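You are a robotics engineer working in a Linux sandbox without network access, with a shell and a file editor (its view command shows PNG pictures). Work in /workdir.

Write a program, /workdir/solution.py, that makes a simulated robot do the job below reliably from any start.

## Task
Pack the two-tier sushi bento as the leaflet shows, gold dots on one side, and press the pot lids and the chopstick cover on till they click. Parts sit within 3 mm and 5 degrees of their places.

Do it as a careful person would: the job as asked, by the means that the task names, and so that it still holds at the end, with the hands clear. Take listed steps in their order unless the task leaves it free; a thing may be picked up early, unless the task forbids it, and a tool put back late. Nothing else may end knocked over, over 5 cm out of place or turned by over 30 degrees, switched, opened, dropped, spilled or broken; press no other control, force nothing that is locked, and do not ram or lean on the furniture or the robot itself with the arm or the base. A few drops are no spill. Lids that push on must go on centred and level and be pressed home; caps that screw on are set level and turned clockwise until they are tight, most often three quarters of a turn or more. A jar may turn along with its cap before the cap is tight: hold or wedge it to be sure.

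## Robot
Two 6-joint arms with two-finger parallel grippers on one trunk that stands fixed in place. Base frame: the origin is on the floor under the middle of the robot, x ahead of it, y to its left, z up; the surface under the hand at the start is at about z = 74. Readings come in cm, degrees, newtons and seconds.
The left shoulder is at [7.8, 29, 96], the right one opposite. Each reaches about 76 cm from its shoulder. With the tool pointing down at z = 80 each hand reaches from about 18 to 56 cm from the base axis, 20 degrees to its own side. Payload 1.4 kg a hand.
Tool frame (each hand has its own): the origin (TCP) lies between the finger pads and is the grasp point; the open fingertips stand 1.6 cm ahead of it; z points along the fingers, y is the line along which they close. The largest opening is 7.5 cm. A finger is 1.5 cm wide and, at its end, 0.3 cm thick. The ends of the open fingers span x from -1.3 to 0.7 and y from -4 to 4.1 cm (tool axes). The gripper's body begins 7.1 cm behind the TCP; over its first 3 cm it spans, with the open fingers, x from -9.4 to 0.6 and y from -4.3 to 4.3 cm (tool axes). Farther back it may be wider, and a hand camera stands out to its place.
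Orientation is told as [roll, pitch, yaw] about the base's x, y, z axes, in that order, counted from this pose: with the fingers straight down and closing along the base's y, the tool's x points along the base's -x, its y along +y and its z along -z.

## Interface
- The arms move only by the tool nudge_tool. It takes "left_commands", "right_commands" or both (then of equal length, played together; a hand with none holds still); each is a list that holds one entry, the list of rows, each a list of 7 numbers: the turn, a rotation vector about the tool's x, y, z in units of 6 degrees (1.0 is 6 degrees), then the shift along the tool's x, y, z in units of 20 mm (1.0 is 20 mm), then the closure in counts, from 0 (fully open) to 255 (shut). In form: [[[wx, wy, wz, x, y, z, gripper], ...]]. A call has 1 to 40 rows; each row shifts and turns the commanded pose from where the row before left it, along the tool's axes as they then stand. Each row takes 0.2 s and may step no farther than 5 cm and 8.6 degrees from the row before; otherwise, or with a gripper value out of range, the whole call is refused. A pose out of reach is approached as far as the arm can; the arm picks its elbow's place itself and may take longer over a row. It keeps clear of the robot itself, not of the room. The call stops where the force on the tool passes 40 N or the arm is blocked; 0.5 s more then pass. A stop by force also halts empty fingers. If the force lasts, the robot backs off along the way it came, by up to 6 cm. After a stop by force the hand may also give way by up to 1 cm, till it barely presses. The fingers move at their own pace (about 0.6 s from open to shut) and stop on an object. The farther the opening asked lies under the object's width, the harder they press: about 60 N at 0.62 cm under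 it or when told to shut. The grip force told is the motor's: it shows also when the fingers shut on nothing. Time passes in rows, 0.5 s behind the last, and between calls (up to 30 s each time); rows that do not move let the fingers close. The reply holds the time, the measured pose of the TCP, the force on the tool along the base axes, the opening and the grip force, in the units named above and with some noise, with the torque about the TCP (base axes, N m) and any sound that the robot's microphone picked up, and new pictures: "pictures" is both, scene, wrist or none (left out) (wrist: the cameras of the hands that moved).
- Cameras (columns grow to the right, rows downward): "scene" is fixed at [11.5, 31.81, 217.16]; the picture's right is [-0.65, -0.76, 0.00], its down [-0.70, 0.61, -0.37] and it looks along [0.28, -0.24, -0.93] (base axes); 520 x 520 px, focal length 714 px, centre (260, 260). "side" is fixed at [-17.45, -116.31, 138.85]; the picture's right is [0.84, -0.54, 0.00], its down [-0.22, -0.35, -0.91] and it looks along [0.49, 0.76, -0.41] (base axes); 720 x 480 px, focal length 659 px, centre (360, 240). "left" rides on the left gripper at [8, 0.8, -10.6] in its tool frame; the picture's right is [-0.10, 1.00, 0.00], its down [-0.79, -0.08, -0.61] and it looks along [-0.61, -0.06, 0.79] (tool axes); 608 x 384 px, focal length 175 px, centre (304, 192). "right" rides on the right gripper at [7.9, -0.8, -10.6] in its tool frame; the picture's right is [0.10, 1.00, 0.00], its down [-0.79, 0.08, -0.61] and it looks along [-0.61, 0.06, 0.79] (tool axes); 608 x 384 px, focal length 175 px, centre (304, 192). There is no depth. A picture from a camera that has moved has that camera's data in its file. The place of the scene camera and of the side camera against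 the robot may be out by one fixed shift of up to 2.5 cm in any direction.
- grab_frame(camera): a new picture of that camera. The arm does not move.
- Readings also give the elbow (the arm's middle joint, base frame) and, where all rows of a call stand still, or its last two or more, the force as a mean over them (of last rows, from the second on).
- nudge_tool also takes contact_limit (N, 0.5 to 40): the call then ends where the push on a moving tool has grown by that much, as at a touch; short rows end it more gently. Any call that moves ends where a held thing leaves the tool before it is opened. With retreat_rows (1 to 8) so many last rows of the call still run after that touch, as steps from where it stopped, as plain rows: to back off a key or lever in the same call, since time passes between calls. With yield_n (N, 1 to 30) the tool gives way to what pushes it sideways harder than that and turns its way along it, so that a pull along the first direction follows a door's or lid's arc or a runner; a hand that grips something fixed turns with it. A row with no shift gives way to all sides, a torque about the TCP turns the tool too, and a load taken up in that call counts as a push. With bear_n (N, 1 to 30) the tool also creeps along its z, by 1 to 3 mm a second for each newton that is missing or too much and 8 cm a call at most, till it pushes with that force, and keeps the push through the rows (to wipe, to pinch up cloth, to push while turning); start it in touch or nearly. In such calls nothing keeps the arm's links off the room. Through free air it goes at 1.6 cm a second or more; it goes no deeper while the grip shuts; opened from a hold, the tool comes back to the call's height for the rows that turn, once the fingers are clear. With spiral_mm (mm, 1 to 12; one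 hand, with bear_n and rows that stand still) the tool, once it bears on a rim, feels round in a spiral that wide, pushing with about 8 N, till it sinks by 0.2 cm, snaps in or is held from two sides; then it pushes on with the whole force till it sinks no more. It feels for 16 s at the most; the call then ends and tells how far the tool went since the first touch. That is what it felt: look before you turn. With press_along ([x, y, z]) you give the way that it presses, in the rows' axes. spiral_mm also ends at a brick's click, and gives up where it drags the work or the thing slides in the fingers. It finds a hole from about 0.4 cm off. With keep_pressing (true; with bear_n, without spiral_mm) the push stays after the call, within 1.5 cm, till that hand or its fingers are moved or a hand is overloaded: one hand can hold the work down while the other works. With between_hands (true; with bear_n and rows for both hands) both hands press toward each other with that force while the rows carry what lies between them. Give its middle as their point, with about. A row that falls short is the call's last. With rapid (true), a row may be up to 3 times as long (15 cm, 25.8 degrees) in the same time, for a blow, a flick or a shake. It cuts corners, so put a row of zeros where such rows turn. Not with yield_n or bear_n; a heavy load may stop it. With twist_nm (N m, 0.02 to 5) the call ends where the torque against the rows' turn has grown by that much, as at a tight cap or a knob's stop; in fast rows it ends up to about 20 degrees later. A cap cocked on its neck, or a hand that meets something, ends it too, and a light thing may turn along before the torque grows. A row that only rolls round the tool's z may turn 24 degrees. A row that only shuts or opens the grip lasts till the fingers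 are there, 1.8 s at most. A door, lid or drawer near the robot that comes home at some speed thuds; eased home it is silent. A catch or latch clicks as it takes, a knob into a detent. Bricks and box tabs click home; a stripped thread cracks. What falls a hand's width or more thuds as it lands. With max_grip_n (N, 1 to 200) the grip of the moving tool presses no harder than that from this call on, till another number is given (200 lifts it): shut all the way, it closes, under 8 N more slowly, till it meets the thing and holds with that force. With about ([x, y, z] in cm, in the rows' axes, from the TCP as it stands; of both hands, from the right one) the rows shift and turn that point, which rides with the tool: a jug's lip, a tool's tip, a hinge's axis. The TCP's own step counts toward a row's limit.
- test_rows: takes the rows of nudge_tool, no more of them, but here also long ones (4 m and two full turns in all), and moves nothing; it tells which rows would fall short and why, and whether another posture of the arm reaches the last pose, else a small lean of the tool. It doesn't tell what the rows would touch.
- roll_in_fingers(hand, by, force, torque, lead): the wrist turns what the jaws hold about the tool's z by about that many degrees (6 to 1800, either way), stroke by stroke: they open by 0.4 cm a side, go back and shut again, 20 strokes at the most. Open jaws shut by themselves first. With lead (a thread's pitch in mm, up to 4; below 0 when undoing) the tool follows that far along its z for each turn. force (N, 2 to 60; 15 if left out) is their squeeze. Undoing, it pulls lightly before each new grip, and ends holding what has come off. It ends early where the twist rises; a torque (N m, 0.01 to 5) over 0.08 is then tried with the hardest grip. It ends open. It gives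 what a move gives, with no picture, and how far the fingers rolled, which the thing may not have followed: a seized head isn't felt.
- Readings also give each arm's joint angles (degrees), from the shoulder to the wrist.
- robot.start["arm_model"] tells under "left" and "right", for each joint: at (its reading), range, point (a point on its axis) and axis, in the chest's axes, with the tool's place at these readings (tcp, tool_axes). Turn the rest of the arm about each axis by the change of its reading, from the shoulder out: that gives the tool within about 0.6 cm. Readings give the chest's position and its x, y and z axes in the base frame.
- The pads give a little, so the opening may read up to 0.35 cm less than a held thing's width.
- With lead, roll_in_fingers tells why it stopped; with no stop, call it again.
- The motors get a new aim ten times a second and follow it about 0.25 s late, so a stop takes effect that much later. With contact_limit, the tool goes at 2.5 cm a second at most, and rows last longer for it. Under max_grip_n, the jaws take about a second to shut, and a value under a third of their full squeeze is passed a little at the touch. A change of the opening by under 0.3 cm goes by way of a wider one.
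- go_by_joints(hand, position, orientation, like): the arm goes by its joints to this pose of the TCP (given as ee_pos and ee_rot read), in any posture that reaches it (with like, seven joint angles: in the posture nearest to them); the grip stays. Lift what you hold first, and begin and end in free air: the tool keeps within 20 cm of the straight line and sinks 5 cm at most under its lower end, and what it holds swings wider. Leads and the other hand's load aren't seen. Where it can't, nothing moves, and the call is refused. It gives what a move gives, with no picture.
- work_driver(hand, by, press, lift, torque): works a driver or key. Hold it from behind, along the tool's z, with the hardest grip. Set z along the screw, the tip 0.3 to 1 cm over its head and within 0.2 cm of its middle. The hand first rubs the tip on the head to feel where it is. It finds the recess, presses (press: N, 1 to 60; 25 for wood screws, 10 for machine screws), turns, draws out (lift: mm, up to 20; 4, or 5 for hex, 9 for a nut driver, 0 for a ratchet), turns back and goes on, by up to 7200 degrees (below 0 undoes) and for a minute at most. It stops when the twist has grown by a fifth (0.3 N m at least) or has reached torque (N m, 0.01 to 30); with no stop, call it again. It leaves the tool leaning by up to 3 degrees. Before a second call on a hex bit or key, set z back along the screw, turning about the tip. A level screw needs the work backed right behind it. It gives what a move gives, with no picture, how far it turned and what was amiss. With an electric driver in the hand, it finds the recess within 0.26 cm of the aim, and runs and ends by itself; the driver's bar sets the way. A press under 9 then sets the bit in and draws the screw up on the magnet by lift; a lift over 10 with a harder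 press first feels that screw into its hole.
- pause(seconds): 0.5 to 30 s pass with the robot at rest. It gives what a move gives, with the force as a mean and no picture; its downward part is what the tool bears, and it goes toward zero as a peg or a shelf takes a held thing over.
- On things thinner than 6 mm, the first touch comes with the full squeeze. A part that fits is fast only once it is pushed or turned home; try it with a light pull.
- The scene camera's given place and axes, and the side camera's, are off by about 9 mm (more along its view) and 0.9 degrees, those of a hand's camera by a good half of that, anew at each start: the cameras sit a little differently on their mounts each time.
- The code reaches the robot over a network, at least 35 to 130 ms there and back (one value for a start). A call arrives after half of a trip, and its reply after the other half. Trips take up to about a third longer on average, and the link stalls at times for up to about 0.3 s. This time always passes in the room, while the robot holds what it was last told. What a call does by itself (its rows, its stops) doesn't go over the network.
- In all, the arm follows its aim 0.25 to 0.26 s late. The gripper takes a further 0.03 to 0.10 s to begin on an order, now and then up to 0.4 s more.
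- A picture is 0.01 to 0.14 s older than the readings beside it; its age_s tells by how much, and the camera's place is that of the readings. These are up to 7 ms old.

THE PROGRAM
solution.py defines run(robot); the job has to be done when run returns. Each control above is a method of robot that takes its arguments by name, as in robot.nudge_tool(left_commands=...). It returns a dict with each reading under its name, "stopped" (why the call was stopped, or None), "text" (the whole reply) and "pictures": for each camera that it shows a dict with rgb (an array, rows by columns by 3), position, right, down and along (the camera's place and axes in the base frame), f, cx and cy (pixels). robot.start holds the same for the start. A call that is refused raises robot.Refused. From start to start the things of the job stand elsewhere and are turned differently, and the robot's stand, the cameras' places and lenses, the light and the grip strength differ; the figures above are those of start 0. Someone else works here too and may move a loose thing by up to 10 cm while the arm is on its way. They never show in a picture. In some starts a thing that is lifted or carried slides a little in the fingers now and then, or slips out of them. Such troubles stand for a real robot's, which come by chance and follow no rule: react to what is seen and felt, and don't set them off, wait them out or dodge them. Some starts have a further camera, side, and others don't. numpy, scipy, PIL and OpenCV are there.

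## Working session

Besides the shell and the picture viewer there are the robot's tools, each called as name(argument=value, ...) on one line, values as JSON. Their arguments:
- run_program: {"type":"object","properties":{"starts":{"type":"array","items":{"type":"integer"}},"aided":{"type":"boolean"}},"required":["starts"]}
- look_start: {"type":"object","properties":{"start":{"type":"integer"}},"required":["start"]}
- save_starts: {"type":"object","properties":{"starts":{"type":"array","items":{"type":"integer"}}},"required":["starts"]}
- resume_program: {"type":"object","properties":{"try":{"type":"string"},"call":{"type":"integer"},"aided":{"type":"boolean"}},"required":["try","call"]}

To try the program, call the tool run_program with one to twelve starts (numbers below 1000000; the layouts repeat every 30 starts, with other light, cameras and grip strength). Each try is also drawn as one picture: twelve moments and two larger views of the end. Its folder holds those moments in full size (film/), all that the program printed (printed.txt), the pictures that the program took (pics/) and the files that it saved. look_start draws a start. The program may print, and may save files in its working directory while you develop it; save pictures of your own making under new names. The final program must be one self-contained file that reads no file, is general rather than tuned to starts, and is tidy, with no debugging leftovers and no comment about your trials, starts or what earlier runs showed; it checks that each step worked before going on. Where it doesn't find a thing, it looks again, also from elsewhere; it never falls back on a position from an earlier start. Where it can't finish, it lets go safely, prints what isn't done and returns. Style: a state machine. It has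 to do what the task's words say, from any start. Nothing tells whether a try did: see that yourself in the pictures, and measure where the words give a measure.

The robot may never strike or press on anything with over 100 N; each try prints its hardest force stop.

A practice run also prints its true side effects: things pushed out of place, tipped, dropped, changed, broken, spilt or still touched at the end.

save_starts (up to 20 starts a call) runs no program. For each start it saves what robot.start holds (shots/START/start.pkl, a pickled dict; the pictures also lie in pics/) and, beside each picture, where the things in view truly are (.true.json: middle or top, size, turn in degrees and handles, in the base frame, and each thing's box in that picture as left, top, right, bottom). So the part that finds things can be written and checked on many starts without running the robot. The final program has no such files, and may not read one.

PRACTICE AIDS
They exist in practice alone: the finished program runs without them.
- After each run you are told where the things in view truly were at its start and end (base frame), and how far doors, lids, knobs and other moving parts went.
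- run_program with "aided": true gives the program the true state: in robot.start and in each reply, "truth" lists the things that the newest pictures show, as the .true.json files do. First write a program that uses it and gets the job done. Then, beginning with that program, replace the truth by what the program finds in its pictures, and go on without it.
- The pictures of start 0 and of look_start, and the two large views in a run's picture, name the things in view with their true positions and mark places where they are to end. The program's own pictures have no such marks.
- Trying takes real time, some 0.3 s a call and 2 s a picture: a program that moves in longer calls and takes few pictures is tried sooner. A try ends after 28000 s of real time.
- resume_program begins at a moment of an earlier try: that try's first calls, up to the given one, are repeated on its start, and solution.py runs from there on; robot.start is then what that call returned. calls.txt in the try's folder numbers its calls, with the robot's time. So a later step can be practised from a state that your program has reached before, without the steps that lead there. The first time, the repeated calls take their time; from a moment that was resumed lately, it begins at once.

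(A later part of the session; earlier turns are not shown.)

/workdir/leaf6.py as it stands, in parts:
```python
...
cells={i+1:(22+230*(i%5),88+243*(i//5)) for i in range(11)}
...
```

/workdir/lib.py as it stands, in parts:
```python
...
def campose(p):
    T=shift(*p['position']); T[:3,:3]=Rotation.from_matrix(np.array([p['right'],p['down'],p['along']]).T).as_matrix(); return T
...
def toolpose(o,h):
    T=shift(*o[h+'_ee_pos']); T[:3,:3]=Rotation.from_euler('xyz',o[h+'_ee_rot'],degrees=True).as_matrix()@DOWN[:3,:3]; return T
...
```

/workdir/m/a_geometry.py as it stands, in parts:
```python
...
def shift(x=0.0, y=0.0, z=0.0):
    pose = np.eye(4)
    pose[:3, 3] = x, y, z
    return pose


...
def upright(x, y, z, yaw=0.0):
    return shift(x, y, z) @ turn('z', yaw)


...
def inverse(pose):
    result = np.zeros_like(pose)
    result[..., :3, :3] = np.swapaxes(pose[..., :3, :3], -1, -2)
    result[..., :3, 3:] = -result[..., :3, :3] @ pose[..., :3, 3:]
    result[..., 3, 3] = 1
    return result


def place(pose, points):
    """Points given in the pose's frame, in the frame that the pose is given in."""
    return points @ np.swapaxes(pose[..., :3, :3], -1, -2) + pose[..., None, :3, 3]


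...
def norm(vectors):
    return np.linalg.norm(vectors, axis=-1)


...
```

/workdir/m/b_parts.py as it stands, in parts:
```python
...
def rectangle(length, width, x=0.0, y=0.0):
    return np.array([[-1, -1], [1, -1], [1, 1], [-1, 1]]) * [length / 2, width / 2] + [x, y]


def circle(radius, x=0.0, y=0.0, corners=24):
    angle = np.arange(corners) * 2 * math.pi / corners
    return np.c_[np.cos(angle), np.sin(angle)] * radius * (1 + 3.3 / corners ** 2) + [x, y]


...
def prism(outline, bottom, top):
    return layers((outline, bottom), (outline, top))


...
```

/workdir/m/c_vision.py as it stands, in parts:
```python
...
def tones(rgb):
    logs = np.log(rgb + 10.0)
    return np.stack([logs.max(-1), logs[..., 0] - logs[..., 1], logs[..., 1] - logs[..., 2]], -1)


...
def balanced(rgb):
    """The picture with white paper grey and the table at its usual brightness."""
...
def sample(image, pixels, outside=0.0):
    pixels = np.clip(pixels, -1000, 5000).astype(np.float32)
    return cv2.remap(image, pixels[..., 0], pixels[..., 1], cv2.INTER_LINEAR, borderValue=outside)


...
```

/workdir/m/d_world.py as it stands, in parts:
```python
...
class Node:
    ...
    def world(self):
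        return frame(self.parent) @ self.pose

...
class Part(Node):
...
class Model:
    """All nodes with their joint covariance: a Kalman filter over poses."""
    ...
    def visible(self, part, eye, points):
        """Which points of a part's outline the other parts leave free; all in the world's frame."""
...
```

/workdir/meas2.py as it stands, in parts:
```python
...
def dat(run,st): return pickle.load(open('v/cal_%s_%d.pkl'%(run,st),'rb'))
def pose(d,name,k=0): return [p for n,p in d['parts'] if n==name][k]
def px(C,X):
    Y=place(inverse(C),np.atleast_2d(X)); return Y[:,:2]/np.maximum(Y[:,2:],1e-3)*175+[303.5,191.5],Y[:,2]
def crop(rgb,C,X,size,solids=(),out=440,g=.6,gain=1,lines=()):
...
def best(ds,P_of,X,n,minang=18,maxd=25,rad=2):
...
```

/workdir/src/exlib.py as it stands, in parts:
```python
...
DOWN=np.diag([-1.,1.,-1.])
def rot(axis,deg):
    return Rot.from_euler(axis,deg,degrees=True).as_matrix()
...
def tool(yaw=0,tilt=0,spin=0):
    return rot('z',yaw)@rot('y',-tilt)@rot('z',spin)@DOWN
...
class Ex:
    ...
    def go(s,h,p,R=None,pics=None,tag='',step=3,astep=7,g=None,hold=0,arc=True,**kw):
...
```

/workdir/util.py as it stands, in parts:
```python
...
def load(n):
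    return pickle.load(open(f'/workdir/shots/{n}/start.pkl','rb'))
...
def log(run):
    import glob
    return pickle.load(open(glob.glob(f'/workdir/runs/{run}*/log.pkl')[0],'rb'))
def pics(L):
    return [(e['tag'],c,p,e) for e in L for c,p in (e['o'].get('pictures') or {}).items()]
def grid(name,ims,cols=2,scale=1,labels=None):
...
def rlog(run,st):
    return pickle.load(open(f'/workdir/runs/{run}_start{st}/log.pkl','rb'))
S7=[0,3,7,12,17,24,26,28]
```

View /workdir/v/a.png

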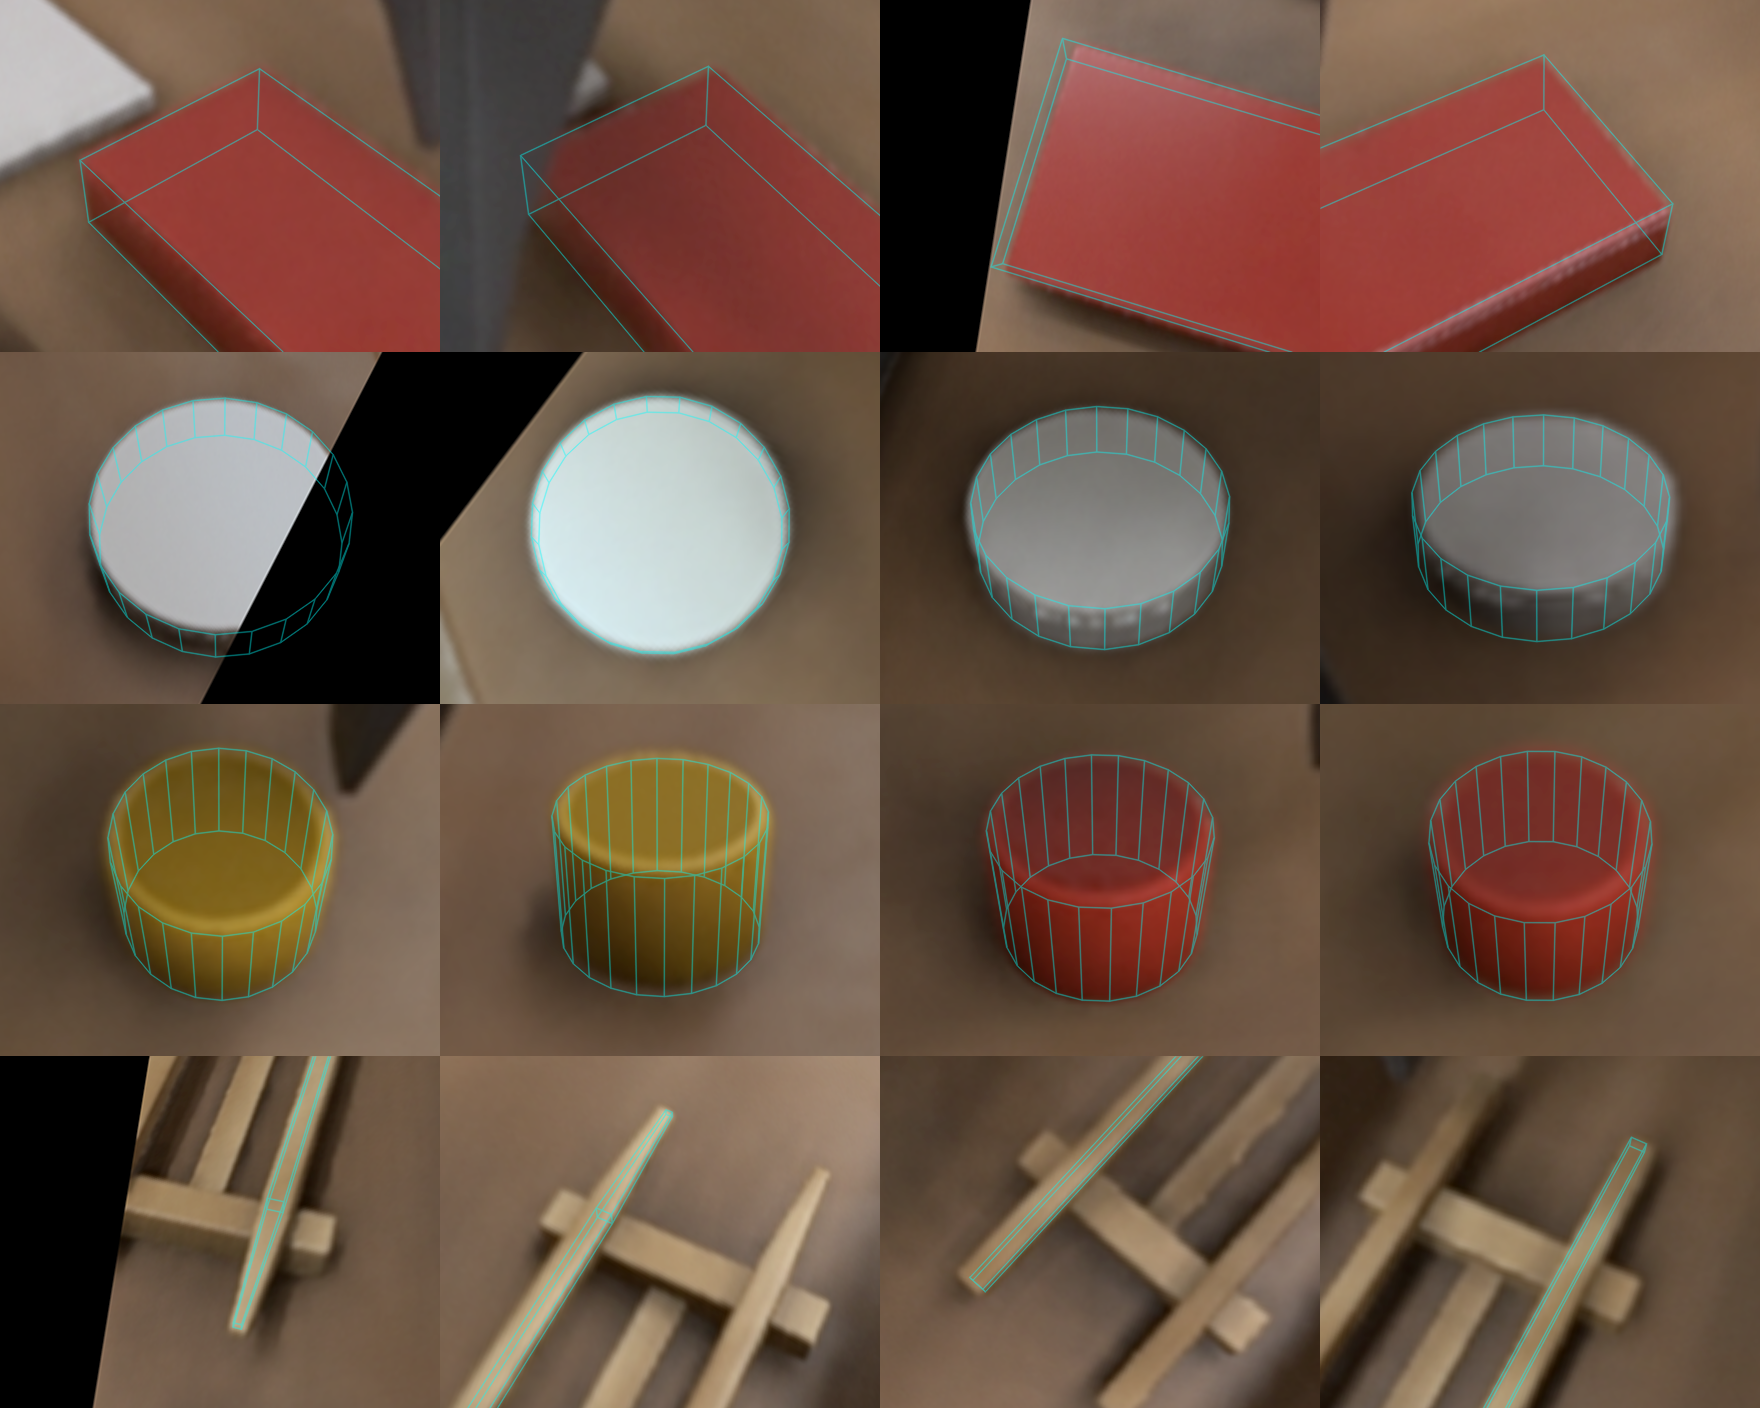

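```bash
cd /workdir && cat > col1.py <<'EOF'
from meas3 import *
EX=pickle.load(open('v/extra.pkl','rb')); rng=np.random.default_rng(0)
def disc(r0,r1,z,n=60): a=rng.uniform(0,6.283,n); r=rng.uniform(r0,r1,n); return np.c_[r*np.cos(a),r*np.sin(a),np.full(n,z)]
def box(x0,x1,y0,y1,z0,z1,n=100): return rng.uniform([x0,y0,z0],[x1,y1,z1],(n,3))
def side(r,z0,z1,eye,n=40): a=np.arctan2(eye[1],eye[0])+rng.uniform(-.9,.9,n); return np.c_[r*np.cos(a),r*np.sin(a),rng.uniform(z0,z1,n)]
KIND={k.name:k for k in TK.values()}; S=[]
for run,st in [('005',19)]+[('007',s) for s in S7]:
    d=dat(run,st); M=Model()
    for n,P in d['parts']: Part(M,KIND[n],P,np.zeros(6))
    if st in EX:
        Part(M,COVER,upright(*EX[st]['cover'][1:3],74,EX[st]['cover'][3]),np.zeros(6))
        for k in (0,1): Part(M,POT_LID,upright(*EX[st]['lids'][k][1:3],74),np.zeros(6))
    for vi,(h,rgb,clear,C) in enumerate(d['views']):
        if (st,h) in((17,'left'),(28,'left')) or (st==19 and vi>25 and vi<50): continue
        for p in M.parts:
            P=p.world(); eye=inverse(P)@C[:,3]; dist=norm(eye[:3]); n=p.kind.name; top=eye[2]/dist>.5
            if dist>32: continue
            q=[]
            if 'maki' in n: q=[('nori',side(1.8,.6,1.9,eye))]*int(np.hypot(*eye[:2])/dist>.6)+[('rice',disc(1.1,1.4,2.6)),(n.split()[0],disc(0,.4,2.6))]*int(top)
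            elif n=='rice ball' and top: q=[('ball',box(-.8,.8,.3,1.2,2.6,2.6)),('band',box(-.4,.4,-1.9,-1.1,2.6,2.6,30))]
            elif n=='rice paper roll': q=[('roll',box(-.7,.7,-3.3,3.3,1.5,1.5,200))]
            elif n=='black tier': q=[('black',box(-9,9,-6,6,1,3.5)),('table',box(-9,9,-10,-8.5,0,0))]+[('dot',box(-.3,.3,-6.75,-6.75,1.8,2.4,20))]*int(eye[1]<-13)
            elif n=='lid': q=[('black',box(-9,9,-6,6,.9,.9))]
            elif n=='red tier': q=[('red',box(-9,9,-6,6,1.5,3.5))]
            elif n=='chopstick cover': q=[('red',box(-8,8,-1.5,1.5,1.5,1.5,30))]
            elif n=='chilli pot': q=[('red',disc(0,1,1.3,30))]
            elif n=='peanut pot': q=[('gold',disc(0,1,1.3))]
            elif n=='pot lid' and top: q=[('white',disc(0,1.2,1.1))]
            elif n=='divider' and abs(eye[1])/dist>.3: q=[('green',box(-5.5,5.5,0,0,1.2,2.4))]
            for lab,X in q:
                W=place(P,X); uv,z=px(C,W); m=(z>3)&(sample(cv2.erode(clear,np.ones((9,9),np.uint8)).astype(np.float32),uv[None])[0]>.99)&M.visible(p,C[:3,3],W)
                if m.sum()>5: S.append((lab,st,h,sample(rgb.astype(np.float32),uv[m][None])[0]))
pickle.dump(S,open('v/col.pkl','wb'))
for lab in sorted(set(s[0] for s in S)):
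    T=tones(np.vstack([s[3] for s in S if s[0]==lab])); q=np.percentile(T,[3,16,50,84,97],axis=0)
    print('%-8s %6d'%(lab,len(T)),*[q[:,k].round(2) for k in range(3)])
for st in [19]+S7:
  for h in('right','left'):
    r=[np.median(tones(np.vstack(a)),0) if (a:=[s[3] for s in S if s[:3]==(lab,st,h)]) else None for lab in('table','black','rice','roll')]
    if any(x is not None for x in r): print(st,h[0],*r)
EOF
export OMP_NUM_THREADS=1 OPENBLAS_NUM_THREADS=1; python col1.py 2>&1 | tail -42 | cut -c1-200
```

```text
avocado    5979 [4.87 4.98 5.13 5.24 5.34] [-0.3  -0.28 -0.26 -0.22 -0.15] [0.45 0.59 0.85 0.93 0.98]
ball       6247 [5.04 5.14 5.32 5.44 5.52] [-0.08 -0.05  0.03  0.04  0.05] [-0.02  0.04  0.09  0.12  0.15]
band       1774 [3.88 3.98 4.1  4.21 4.45] [-0.09 -0.07 -0.05 -0.03 -0.  ] [0.01 0.1  0.14 0.18 0.22]
black     17087 [2.82 3.35 3.71 3.99 4.67] [-0.04 -0.    0.02  0.05  0.11] [-0.06 -0.04 -0.01  0.02  0.07]
cabbage    5480 [4.89 5.   5.16 5.28 5.36] [0.57 0.76 1.05 1.22 1.29] [-0.97 -0.9  -0.76 -0.52 -0.29]
carrot     5146 [5.   5.08 5.31 5.42 5.48] [0.22 0.39 0.56 0.6  0.62] [0.35 0.48 0.77 0.9  0.98]
dot         740 [4.35 4.46 4.54 4.61 4.67] [0.34 0.37 0.41 0.42 0.44] [0.71 0.79 0.88 0.97 1.01]
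gold       2055 [4.73 4.84 4.97 5.09 5.25] [0.05 0.16 0.21 0.24 0.33] [0.09 0.44 0.9  1.06 1.15]
green      9040 [3.76 3.99 4.41 4.6  4.77] [-0.35 -0.33 -0.28 -0.2  -0.14] [0.63 0.73 0.79 0.9  1.03]
nori       5970 [3.2  3.42 3.67 3.89 4.09] [-0.06 -0.02  0.02  0.14  0.23] [0.06 0.11 0.2  0.36 0.47]
red        5500 [4.04 4.43 4.71 4.88 5.01] [0.56 0.85 0.94 1.08 1.17] [0.01 0.07 0.11 0.18 0.25]
rice      16641 [4.9  5.04 5.18 5.32 5.43] [-0.08  0.06  0.1   0.13  0.18] [0.11 0.18 0.23 0.28 0.33]
roll      10542 [4.85 5.07 5.19 5.35 5.46] [-0.12 -0.06  0.01  0.12  0.29] [-0.02  0.06  0.11  0.24  0.43]
table      9159 [4.39 4.61 4.72 4.83 4.94] [0.06 0.15 0.19 0.22 0.24] [0.04 0.11 0.19 0.25 0.28]
white      2017 [4.89 5.16 5.33 5.44 5.49] [-0.05 -0.03 -0.01  0.    0.03] [-0.03 -0.02  0.    0.02  0.04]
19 r [4.69 0.19 0.18] [3.69 0.04 0.  ] [5.2  0.11 0.26] [5.23 0.02 0.13]
0 r [4.73 0.2  0.21] [ 3.68  0.03 -0.  ] None None
0 l [4.87 0.16 0.14] [ 3.81  0.03 -0.01] [5.18 0.11 0.25] [5.19 0.01 0.11]
3 r [4.72 0.17 0.15] [ 3.7   0.02 -0.02] [5.15 0.1  0.26] [5.33 0.18 0.22]
3 l [4.89 0.11 0.08] [ 3.96 -0.01 -0.04] [ 5.09 -0.04  0.19] [ 5.13 -0.06  0.03]
7 r [4.72 0.18 0.18] [ 3.7   0.   -0.02] [5.19 0.1  0.24] None
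7 l [4.83 0.16 0.15] [ 3.73  0.01 -0.02] [5.21 0.1  0.23] [5.42 0.01 0.11]
12 r [4.75 0.21 0.21] [ 3.72  0.03 -0.02] None [5.4  0.09 0.12]
12 l [4.87 0.15 0.11] [ 3.79  0.03 -0.  ] [5.21 0.11 0.24] [5.26 0.02 0.11]
17 r [4.66 0.2  0.21] [3.72 0.04 0.01] None None
24 r [4.67 0.2  0.22] [3.69 0.02 0.  ] [5.12 0.1  0.27] None
24 l [4.79 0.19 0.2 ] [3.87 0.04 0.02] [5.2  0.1  0.24] [5.22 0.02 0.12]
26 r [4.69 0.19 0.18] [ 3.72  0.02 -0.02] [5.13 0.1  0.26] [5.18 0.11 0.13]
26 l [4.9  0.11 0.06] [ 3.8   0.02 -0.03] [5.24 0.09 0.21] [5.19 0.04 0.13]
28 r [4.65 0.22 0.24] [3.7  0.03 0.01] [5.12 0.1  0.26] None
```

```bash
cd /workdir && cat > col2.py <<'EOF'
from lib import *
for st in S7:
    L=rlog('007',st)
    for h in('right','left'):
        P=[p['rgb'] for t,c,p,e in pics(L) if c==h and t=='cal']
        G=np.array([balanced(p).reshape(-1,3).sum(0)/p.reshape(-1,3).sum(0,dtype=float) for p in P]); g=np.log(G)
        grip=np.array([p[330:380,270:340].reshape(-1,3).mean(0) for p in P]); lg=np.log(grip)
        mx=np.array([np.percentile(p[...,1],99.5) for p in P]); mean=np.array([p.mean() for p in P])
        print(st,h[0],'gain %.2f sd %.2f'%(np.median(G[:,1]),g[:,1].std()),'rg %.3f %.3f gb %.3f %.3f'%(np.median(g[:,1]-g[:,0]),(g[:,1]-g[:,0]).std(),np.median(g[:,2]-g[:,1]),(g[:,2]-g[:,1]).std()),'| grip %.0f sd %.2f rg %.3f %.3f gb %.3f %.3f'%(np.median(grip[:,1]),lg[:,1].std(),np.median(lg[:,0]-lg[:,1]),(lg[:,0]-lg[:,1]).std(),np.median(lg[:,1]-lg[:,2]),(lg[:,1]-lg[:,2]).std()),'| max',np.percentile(mx,[10,50,90]).round(),'mean',np.percentile(mean,[10,50,90]).round())
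EOF
python col2.py
```

```text
0 r gain 0.98 sd 0.13 rg 0.033 0.011 gb 0.046 0.011 | grip 31 sd 0.26 rg 0.084 0.037 gb 0.080 0.039 | max [192. 224. 249.] mean [ 83.  95. 109.]
0 l gain 1.27 sd 0.07 rg 0.073 0.019 gb 0.056 0.021 | grip 24 sd 0.32 rg 0.111 0.044 gb 0.074 0.042 | max [154. 185. 201.] mean [75. 87. 95.]
3 r gain 1.00 sd 0.09 rg 0.048 0.009 gb 0.028 0.014 | grip 35 sd 0.31 rg 0.053 0.025 gb -0.000 0.021 | max [195. 204. 216.] mean [ 82.  93. 102.]
3 l gain 0.63 sd 0.11 rg 0.065 0.030 gb 0.023 0.025 | grip 48 sd 0.27 rg 0.067 0.025 gb 0.022 0.026 | max [255. 255. 255.] mean [141. 157. 174.]
7 r gain 1.08 sd 0.10 rg -0.011 0.013 gb 0.039 0.014 | grip 36 sd 0.32 rg -0.034 0.025 gb 0.005 0.029 | max [178. 188. 218.] mean [69. 82. 94.]
7 l gain 1.20 sd 0.07 rg 0.012 0.007 gb 0.000 0.010 | grip 24 sd 0.31 rg 0.043 0.032 gb 0.017 0.031 | max [179. 188. 203.] mean [ 78.  92. 101.]
12 r gain 1.13 sd 0.13 rg 0.048 0.033 gb 0.054 0.034 | grip 36 sd 0.34 rg 0.035 0.027 gb 0.023 0.022 | max [174. 186. 204.] mean [65. 76. 89.]
12 l gain 1.29 sd 0.08 rg 0.056 0.006 gb 0.063 0.009 | grip 21 sd 0.42 rg 0.082 0.030 gb 0.076 0.028 | max [182. 195. 215.] mean [ 67.  85. 100.]
17 r gain 0.75 sd 0.13 rg 0.081 0.033 gb 0.078 0.031 | grip 35 sd 0.32 rg 0.132 0.037 gb 0.120 0.038 | max [234. 250. 255.] mean [104. 121. 132.]
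17 l gain 0.86 sd 0.08 rg 0.043 0.009 gb 0.059 0.010 | grip 37 sd 0.33 rg 0.082 0.030 gb 0.091 0.033 | max [237. 248. 255.] mean [114. 129. 142.]
24 r gain 0.90 sd 0.12 rg 0.015 0.007 gb 0.072 0.011 | grip 29 sd 0.34 rg 0.031 0.022 gb 0.100 0.030 | max [192. 216. 228.] mean [ 91. 104. 110.]
24 l gain 1.23 sd 0.08 rg 0.100 0.008 gb 0.145 0.015 | grip 15 sd 0.49 rg 0.171 0.043 gb 0.215 0.054 | max [174. 191. 198.] mean [74. 81. 93.]
26 r gain 1.00 sd 0.11 rg 0.074 0.007 gb 0.052 0.012 | grip 21 sd 0.32 rg 0.144 0.042 gb 0.084 0.036 | max [183. 195. 203.] mean [ 76.  94. 103.]
26 l gain 1.25 sd 0.09 rg 0.052 0.007 gb 0.028 0.009 | grip 21 sd 0.32 rg 0.086 0.029 gb 0.022 0.026 | max [165. 185. 204.] mean [ 74.  82. 103.]
28 r gain 0.94 sd 0.11 rg 0.061 0.009 gb 0.073 0.011 | grip 38 sd 0.31 rg 0.058 0.029 gb 0.063 0.025 | max [192. 218. 229.] mean [ 85.  94. 103.]
28 l gain 1.10 sd 0.09 rg 0.052 0.006 gb 0.067 0.011 | grip 28 sd 0.26 rg 0.083 0.031 gb 0.067 0.035 | max [183. 202. 220.] mean [ 89. 103. 113.]
```

```bash
cd /workdir && cat > src/ex5.py <<'EOF'
def body(e,robot,at,T):
    e.go('left',[30,30,100],tool(0),tag='park')
    k=0
    for spin,tilt,lat,lspin in ((0,0,0,90),(90,0,0,90),(-90,0,0,90),(0,50,0,90)):
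        e.go('right',[38,-12,92],rot('y',-tilt)@rot('z',spin)@DOWN,tag='r',hold=2)
        for p,R in (([36,8,100],rot('x',-45)@rot('z',-90)@DOWN),([46,6,97],rot('z',-20)@rot('x',-55)@rot('z',-90)@DOWN)):
            e.go('left',p,R,'both','hand',hold=2)
        e.go('left',[30,30,100],tool(0),tag='park')
EOF
cat src/exlib.py src/ex5.py > solution.py; sed -i 's/^        print(.%3d/        0 and print(\x27%3d/' solution.py; grep -n "0 and print" solution.py | cut -c1-60
```

```text
88:        0 and print('%3d %6.1f %s %-8s'%(len(s.log)-1,o['
```

run_program(starts=[0])

```text
start 0: the program ran to its end; ended at 48 s after 13 calls; force stops 0; side effects: none; picture: runs/008_start0/film.png
truly, at the start (base frame, cm): black bento tier middle [50.7, -9.5, 76.1], turned -85.0 degrees; red bento tier middle [61.1, -32.9, 76.4], turned -90.0 degrees; bento divider middle [39.4, 24.3, 75.9], turned -81.0 degrees; bento divider middle [42.6, 24.8, 75.9], turned -81.0 degrees; bento divider middle [45.7, 25.3, 75.9], turned -81.0 degrees; carrot maki middle [36.9, 11.5, 75.7], turned 100.0 degrees; carrot maki middle [57.5, 40.9, 75.3], turned 12.0 degrees; avocado maki middle [68.9, 4.6, 75.8], turned -159.0 degrees; avocado maki middle [56.5, 11.7, 75.9], turned 31.0 degrees; cabbage maki middle [60.4, 5.1, 75.9], turned 78.0 degrees; cabbage maki middle [43.2, 40.2, 75.3], turned 171.0 degrees; rice paper roll middle [65.9, 12.6, 76.1], turned -65.0 degrees; rice ball middle [46.1, 9.1, 75.7], turned 106.0 degrees; peanut sauce pot middle [34.2, -35.3, 75.1], turned 86.0 degrees; chilli sauce pot middle [65.1, -51.9, 75.1], turned -126.0 degrees; bento lid middle [44.7, -31.7, 75.2], turned -90.0 degrees
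truly, at the end (base frame, cm): black bento tier middle [50.7, -9.5, 76.1], turned -85.0 degrees; red bento tier middle [61.1, -32.9, 76.4], turned -90.0 degrees; bento divider middle [39.4, 24.3, 75.9], turned -81.0 degrees; bento divider middle [42.6, 24.8, 75.9], turned -81.0 degrees; bento divider middle [45.7, 25.3, 75.9], turned -81.0 degrees; carrot maki middle [36.9, 11.5, 75.7], turned 100.0 degrees; carrot maki middle [57.5, 40.9, 75.3], turned 12.0 degrees; avocado maki middle [68.9, 4.6, 75.8], turned -159.0 degrees; avocado maki middle [56.5, 11.7, 75.9], turned 31.0 degrees; cabbage maki middle [60.4, 5.1, 75.9], turned 78.0 degrees; cabbage maki middle [43.2, 40.2, 75.3], turned 171.0 degrees; rice paper roll middle [65.9, 12.6, 76.1], turned -65.0 degrees; rice ball middle [46.1, 9.1, 75.7], turned 106.0 degrees; peanut sauce pot middle [34.2, -35.3, 75.1], turned 86.0 degrees; chilli sauce pot middle [65.1, -51.9, 75.1], turned -126.0 degrees; bento lid middle [44.7, -31.7, 75.2], turned -90.0 degrees
SKIP hand [46, 6, 97] (array([ 17.20582967,  47.29591811,  48.22215841,  88.4644048 ,  35.09716612, -94.86363712]), 49.30823290854254)
SKIP hand [46, 6, 97] (array([ 17.20582967,  47.29591811,  48.22215841,  88.4644048 ,  35.09716612, -94.86363712]), 49.30823290854254)
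SKIP hand [46, 6, 97] (array([ 17.20582967,  47.29591811,  48.22215841,  88.4644048 ,  35.09716612, -94.86363712]), 49.30823290854254)
SKIP hand [46, 6, 97] (array([ 17.20582967,  47.29591811,  48.22215841,  88.4644048 ,  35.09716612, -94.86363712]), 49.30823290854254)
```

```bash
cd /workdir && cat > hand1.py <<'EOF'
from meas2 import *
L=rlog('008',0); ims=[]
def box(x0,x1,y0,y1,z0,z1): return prism(rectangle(x1-x0,y1-y0,(x0+x1)/2,(y0+y1)/2),z0,z1)
S=[box(-9.4,.6,-4.3,4.3,-10.1,-7.1)]
for t,c,p,e in pics(L):
    if t!='hand' or c not in('left','scene'): continue
    T=toolpose(e['o'],'right'); C=inverse(T)@campose(p); X=np.array([1,0,-10.]); rgb=p['rgb']
    eye=C[:3,3]; z=(X-eye)/norm(X-eye); up=np.array([0,0,-1.]) if abs(z[2])<.8 else np.array([1.,0,0]); x=np.cross(z,up); x/=norm(x); V=shift(*eye); V[:3,:3]=np.c_[x,np.cross(z,x),z]
    out=440; f=out/34*norm(X-eye); K=np.array([[f,0,out/2],[0,f,out/2],[0,0,1]]); K0=np.array([[p['f'],0,p['cx']-.5],[0,p['f'],p['cy']-.5],[0,0,1]])
    im=np.ascontiguousarray(gam(cv2.warpPerspective(rgb,K0@C[:3,:3].T@V[:3,:3]@np.linalg.inv(K),(out,out),flags=cv2.INTER_CUBIC|cv2.WARP_INVERSE_MAP),.6))
    lines=[e for s in S for e in s.edges]+[[[x,0,0],[x,0,-20]] for x in(-5,0,5,10)]+[[[-5,0,z],[10,0,z]] for z in(0,-5,-10,-15,-20)]
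    for l in lines:
        Y=place(inverse(V),np.array(l,float))@K.T; cv2.polylines(im,[(Y[:,:2]/Y[:,2:]*16).astype(np.int32)],False,(0,255,255),1,cv2.LINE_AA,4)
    ims.append(im)
grid('a',ims,4)
EOF
python hand1.py
```

```text
(no output)
```

View /workdir/v/a.png

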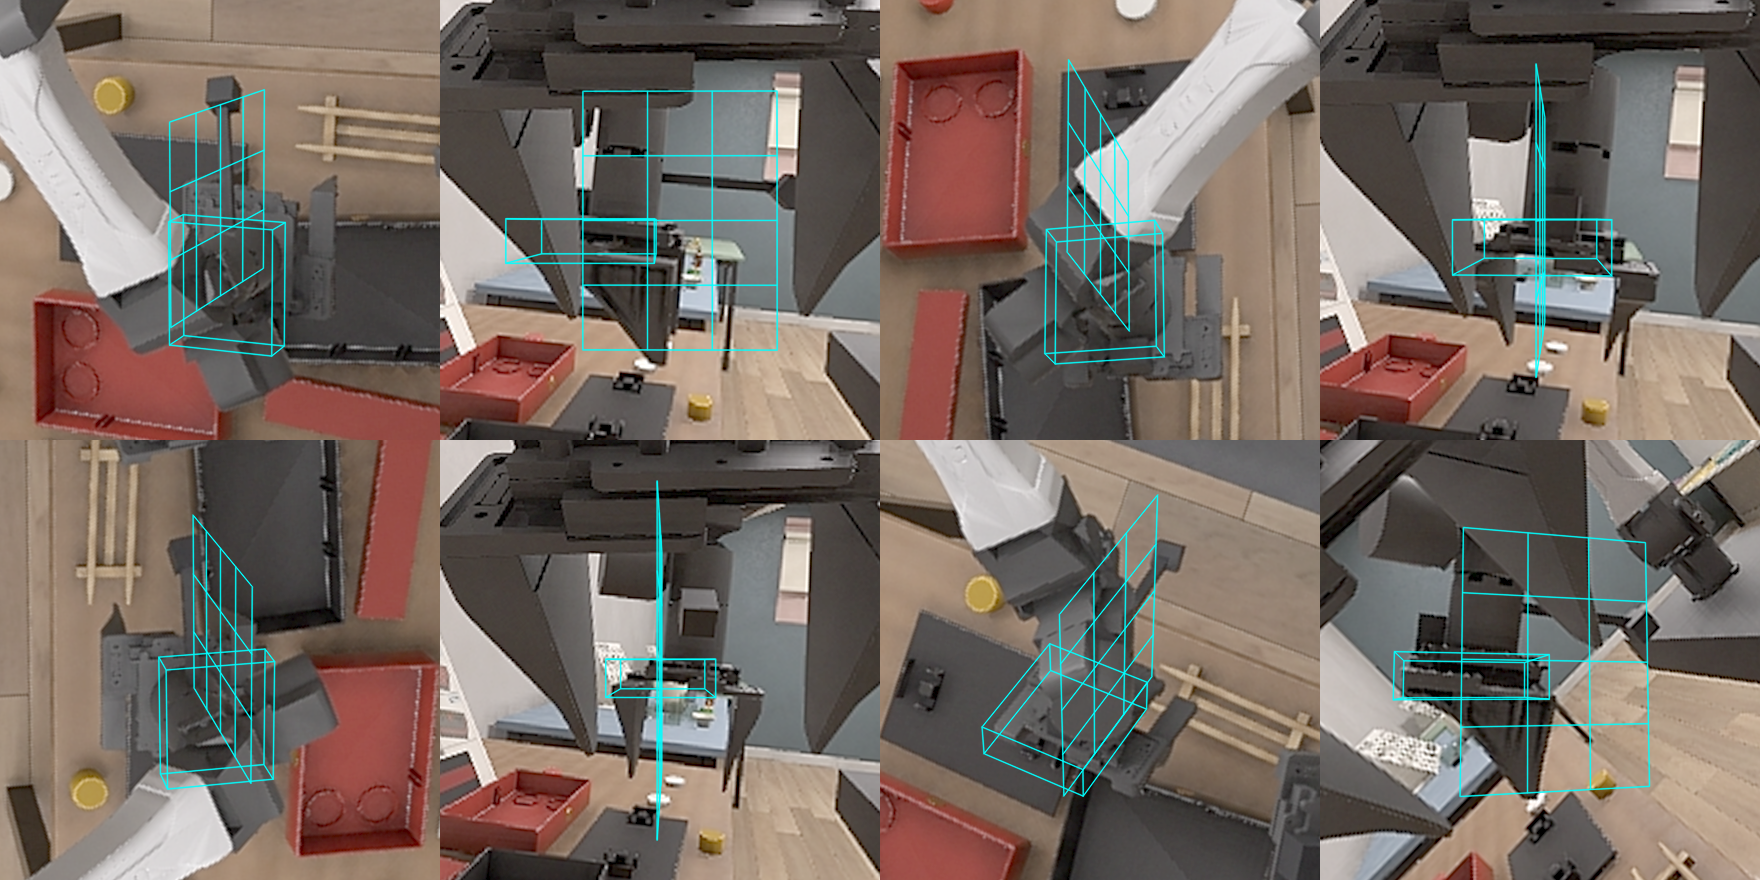

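```bash
cd /workdir && cat > meas5.py <<'EOF'
from meas2 import *
ds=[dat('005',19)]+[dat('007',s) for s in (0,12,24,26)]
ds[0]['views']=[v for i,v in enumerate(ds[0]['views']) if i>3]
ims=[];lab=[]
def ribs(x,base,top): return [prism(rectangle(.3,.6,x+s*.42,6.2),base,top) for s in(-1,1)]
def add(name,X,S,n,size,lines=(),**k):
    X=np.array(X,float)
    for _,rgb,C,l in best(ds,lambda d:pose(d,name),X,n,minang=20):
        ims.append(crop(rgb,C,X,size,S,lines=lines,**k)); lab.append(str(l)+str(C[:3,3].round(0)))
L=lambda b,t:[[[-9,y,z],[9,y,z]] for y,z in((6.5,b),(6.5,t),(6.75,t))]
add('black tier',[3.25,6.2,2],ribs(3.25,.3,3.0),2,6,L(.3,4.2),gain=3,g=.8)
add('black tier',[-3.25,6.2,2],ribs(-3.25,.3,3.0),2,6,L(.3,4.2),gain=3,g=.8)
add('red tier',[3.25,6.2,2.6],ribs(3.25,.9,3.6),2,6,L(.9,4.8),gain=1.3,g=.9)
ring=lambda r,y,z:[[[*a,z],[*b,z]] for c in [circle(r,6.5,y)] for a,b in zip(c,np.roll(c,1,0))]
add('red tier',[6.5,2.8,1],[],2,7,ring(1.85,2.8,1.3)+ring(2.15,2.8,1.3),gain=1.3,g=.9)
add('black tier',[0,-6.75,2.1],[BLACK_TIER.outlines[1].solid],1,6,[[[-9,-6.75,z],[9,-6.75,z]] for z in(0,4.2)],gain=2,g=.8)
add('red tier',[0,-6.75,2.1],[RED_TIER.outlines[1].solid],1,7,[[[-9,-6.75,z],[9,-6.75,z]] for z in(.6,4.8)],gain=1.3,g=.9)
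add('divider',[0,0,1.5],[DIVIDER.blocks[0]],2,16,g=.9)
grid('a',ims,4,labels=lab)
EOF
python meas5.py
```

```text
(no output)
```

View /workdir/v/a.png

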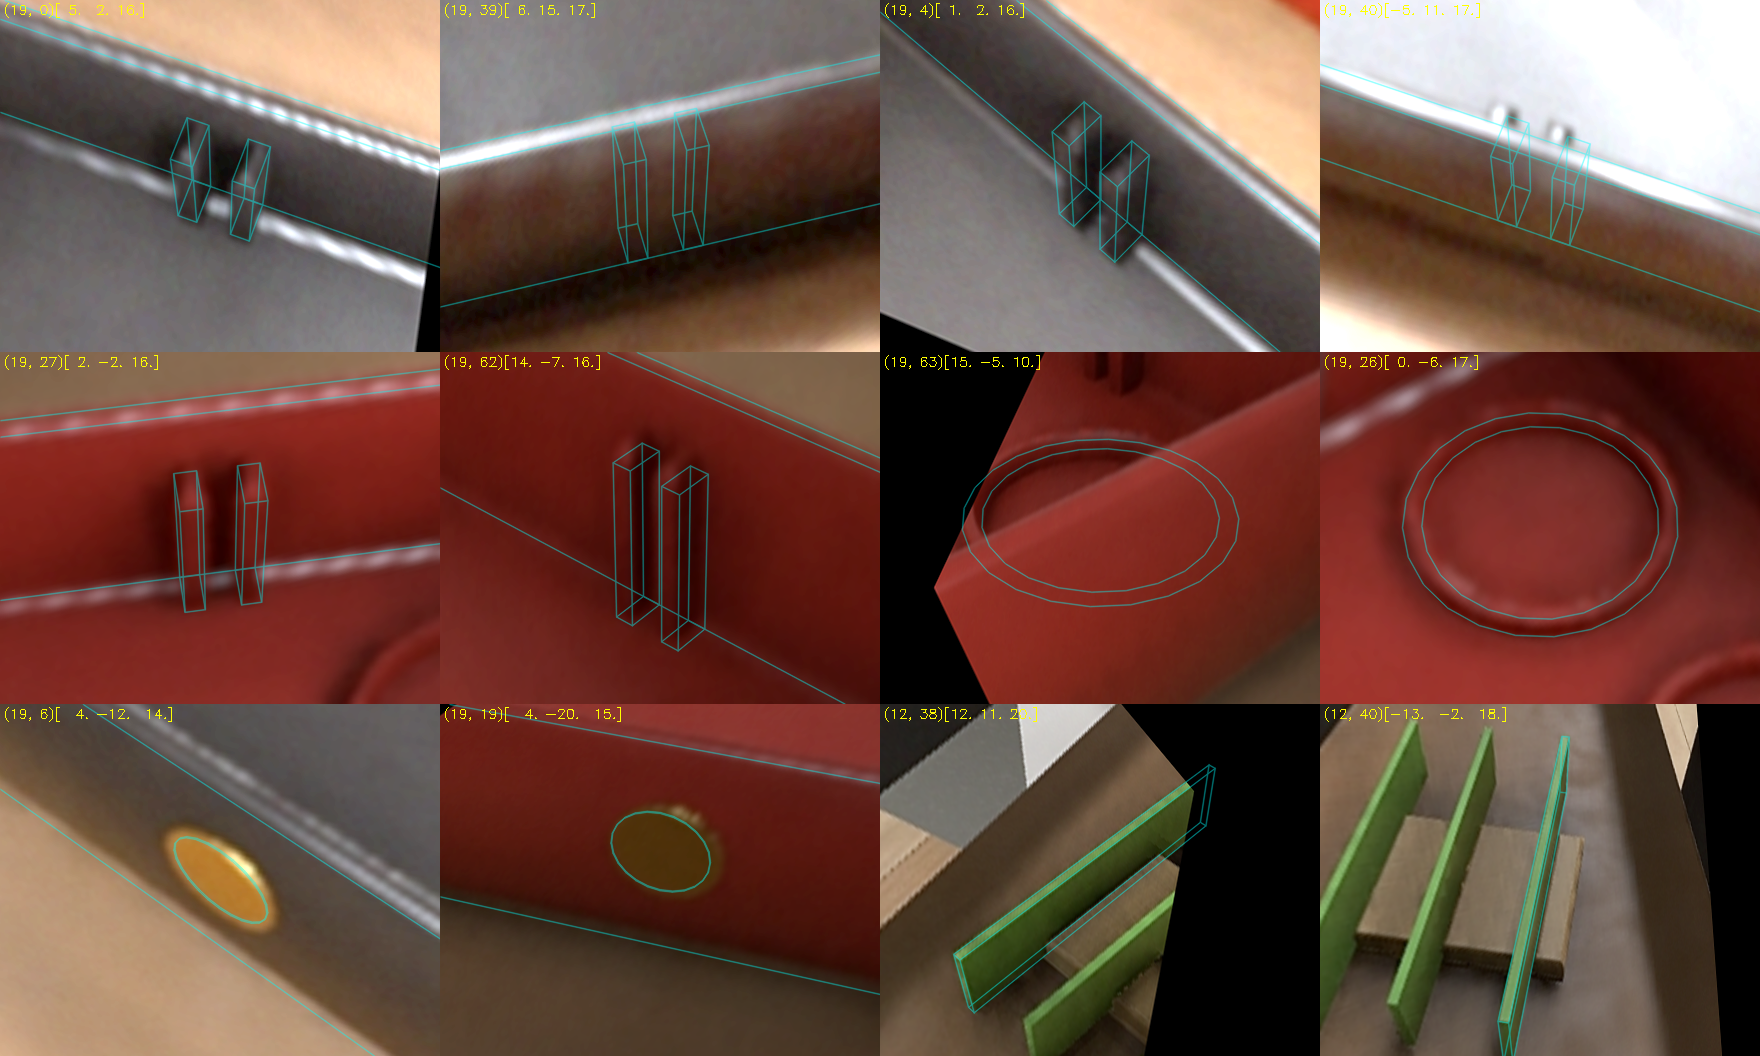

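```bash
cd /workdir && cat leaf6.py | head -50; python -c "
import pickle
R=pickle.load(open('v/cellsreg.pkl','rb')); print({k:v.shape for k,v in R.items()})
C=pickle.load(open('v/cells.pkl','rb')); print(type(C), {k:getattr(v,'shape',None) for k,v in C.items()})"
```

```text
from util import *
from scipy.optimize import least_squares
res=pickle.load(open('v/cells.pkl','rb'))
cells={i+1:(22+230*(i%5),88+243*(i//5)) for i in range(11)}
out={}
for c in (3,4,8,9,6,7):
    ims=[r[0].astype(np.float32) for r in res[c]]
    ref=ims[1]; g=lambda i:cv2.GaussianBlur(cv2.cvtColor(i,cv2.COLOR_RGB2GRAY),(0,0),2)
    acc=[ref]
    for i in (ims[0],ims[2]):
        cc,Hm=cv2.findTransformECC(g(ref),g(i),np.eye(3,dtype=np.float32),cv2.MOTION_HOMOGRAPHY,(3,100,1e-6),None,5)
        acc.append(cv2.warpPerspective(i,Hm,ref.shape[1::-1],flags=cv2.INTER_CUBIC|cv2.WARP_INVERSE_MAP,borderMode=cv2.BORDER_REPLICATE))
    out[c]=np.mean(acc,0)
# register each to the drawing model
az,el=np.radians(20),np.radians(50)
S=40
def draw(X,az=az,el=el):
    X=np.atleast_2d(X).astype(float)
    u=X[:,0]*np.cos(az)+X[:,1]*np.sin(az); d=-X[:,0]*np.sin(az)+X[:,1]*np.cos(az)
    return np.c_[u,-(d*np.sin(el)+X[:,2]*np.cos(el))]*S+[500,560]
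init={3:([(185,72),(730,222),(592,572),(48,422)],4.2),8:([(185,42),(722,192),(592,612),(52,467)],8.4)}
a,b=10,6.75
def fit(c,top,uv,skip=()):
    X=np.array([[-a,b,top],[a,b,top],[a,-b,0],[-a,-b,0]])
    Hm=cv2.getPerspectiveTransform(np.float32(draw(X)),np.float32(uv))
    segs=[((-a,b,top),(a,b,top)),((a,b,top),(a,b,0)),((a,b,0),(a,-b,0)),((a,-b,0),(-a,-b,0)),((-a,-b,0),(-a,-b,top)),((-a,-b,top),(-a,b,top))]
    gr=cv2.cvtColor(out[c],cv2.COLOR_RGB2GRAY)
    for it in range(4):
        o=cv2.warpPerspective(gr,Hm,(1000,900),flags=cv2.INTER_CUBIC|cv2.WARP_INVERSE_MAP)
        P=[];N=[];Q=[]
        for k,(A,B) in enumerate(segs):
            A,B=draw(A)[0],draw(B)[0]; t=(B-A)/np.linalg.norm(B-A); n=np.array([t[1],-t[0]])
            for f in np.linspace(.15,.85,25):
                p=A+(B-A)*f; s=np.arange(-16,16.1,.5); G=np.float32(p+s[:,None]*n)
                v=cv2.remap(o,G[None,:,0],G[None,:,1],cv2.INTER_LINEAR)[0]; d=np.gradient(v); w=np.clip(d-.5*d.max(),0,None)
                P.append(p-(n*0.1*S if k in(1,4) else 0));N.append(n);Q.append(p+n*(w@s)/w.sum())
        P,N,Q=map(np.array,(P,N,Q))
        def Hx(x): 
            T=np.array([[400,0,500],[0,400,450],[0,0,1.]]); return T@(np.eye(3)+np.r_[x,0].reshape(3,3))@np.linalg.inv(T)
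        r=least_squares(lambda x:((cv2.perspectiveTransform((P+N*1.5)[None],Hx(x))[0]-Q)*N).sum(1),np.zeros(8),loss='soft_l1')
        Hm=Hm@Hx(r.x)
    print(c,np.round(r.fun.reshape(6,-1).mean(1),1),np.abs(r.fun).mean())
    return cv2.warpPerspective(out[c],Hm,(1000,900),flags=cv2.INTER_CUBIC|cv2.WARP_INVERSE_MAP),Hm
R={}
for c,(uv,top) in init.items(): R[c],Hm=fit(c,top,uv)
pickle.dump((R,out),open('v/cellsreg.pkl','wb'))
o=R[3]
for X in [(x,y,6.3) for x in(-6.5,0,6.5) for y in (-2.8,2.8)]:
    p=draw(X)[0]; yy,xx=np.mgrid[:900,:1000]; w=(((xx-p[0])/78)**2+((yy-p[1])/62)**2<1)
    f=o[...,0]+o[...,1]-2*o[...,2]; f=np.maximum(f,3*(o[...,0]-o[...,1]))Traceback (most recent call last):
  File "<string>", line 3, in <module>
    R=pickle.load(open('v/cellsreg.pkl','rb')); print({k:v.shape for k,v in R.items()})
                                                                            ^^^^^^^
AttributeError: 'tuple' object has no attribute 'items'
```

```bash
cd /workdir && cat > leaf7.py <<'EOF'
from lib import *
R,out=pickle.load(open('v/cellsreg.pkl','rb'))
az,el=np.radians(20),np.radians(50)
def draw(X):
    X=np.atleast_2d(X).astype(float); u=X[:,0]*np.cos(az)+X[:,1]*np.sin(az); d=-X[:,0]*np.sin(az)+X[:,1]*np.cos(az)
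    return np.c_[u,-(d*np.sin(el)+X[:,2]*np.cos(el))]*40+[500,560]
im=np.ascontiguousarray(np.clip(R[8],0,255).astype(np.uint8))
def ln(P,c=(0,200,255),closed=True): cv2.polylines(im,[(draw(P)*16).astype(np.int32)],closed,c,1,cv2.LINE_AA,4)
R3=lambda o,z:np.c_[o,np.full(len(o),z)]
ln(R3(rectangle(20,13.5),8.4))
for y in(-2.8,2.8): ln(R3(circle(1.95,6.5,y),4.5+2.4))
ln([[3.25,-6.25,7.6],[3.25,6.25,7.6]])
for x in(-6.5,-1.4):
    ln([[x,0,4.5],[x,0,12]],(0,0,255)); 
    for z in (4.5,6,7.5,9,10.5): ln([[x-.3,0,z],[x+.3,0,z]],(0,0,255))
grid('a',[im[40:860],cv2.resize(np.clip(out[9],0,255).astype(np.uint8),None,fx=1,fy=1)],2,.9)
EOF
python leaf7.py
```

```text
(no output)
```

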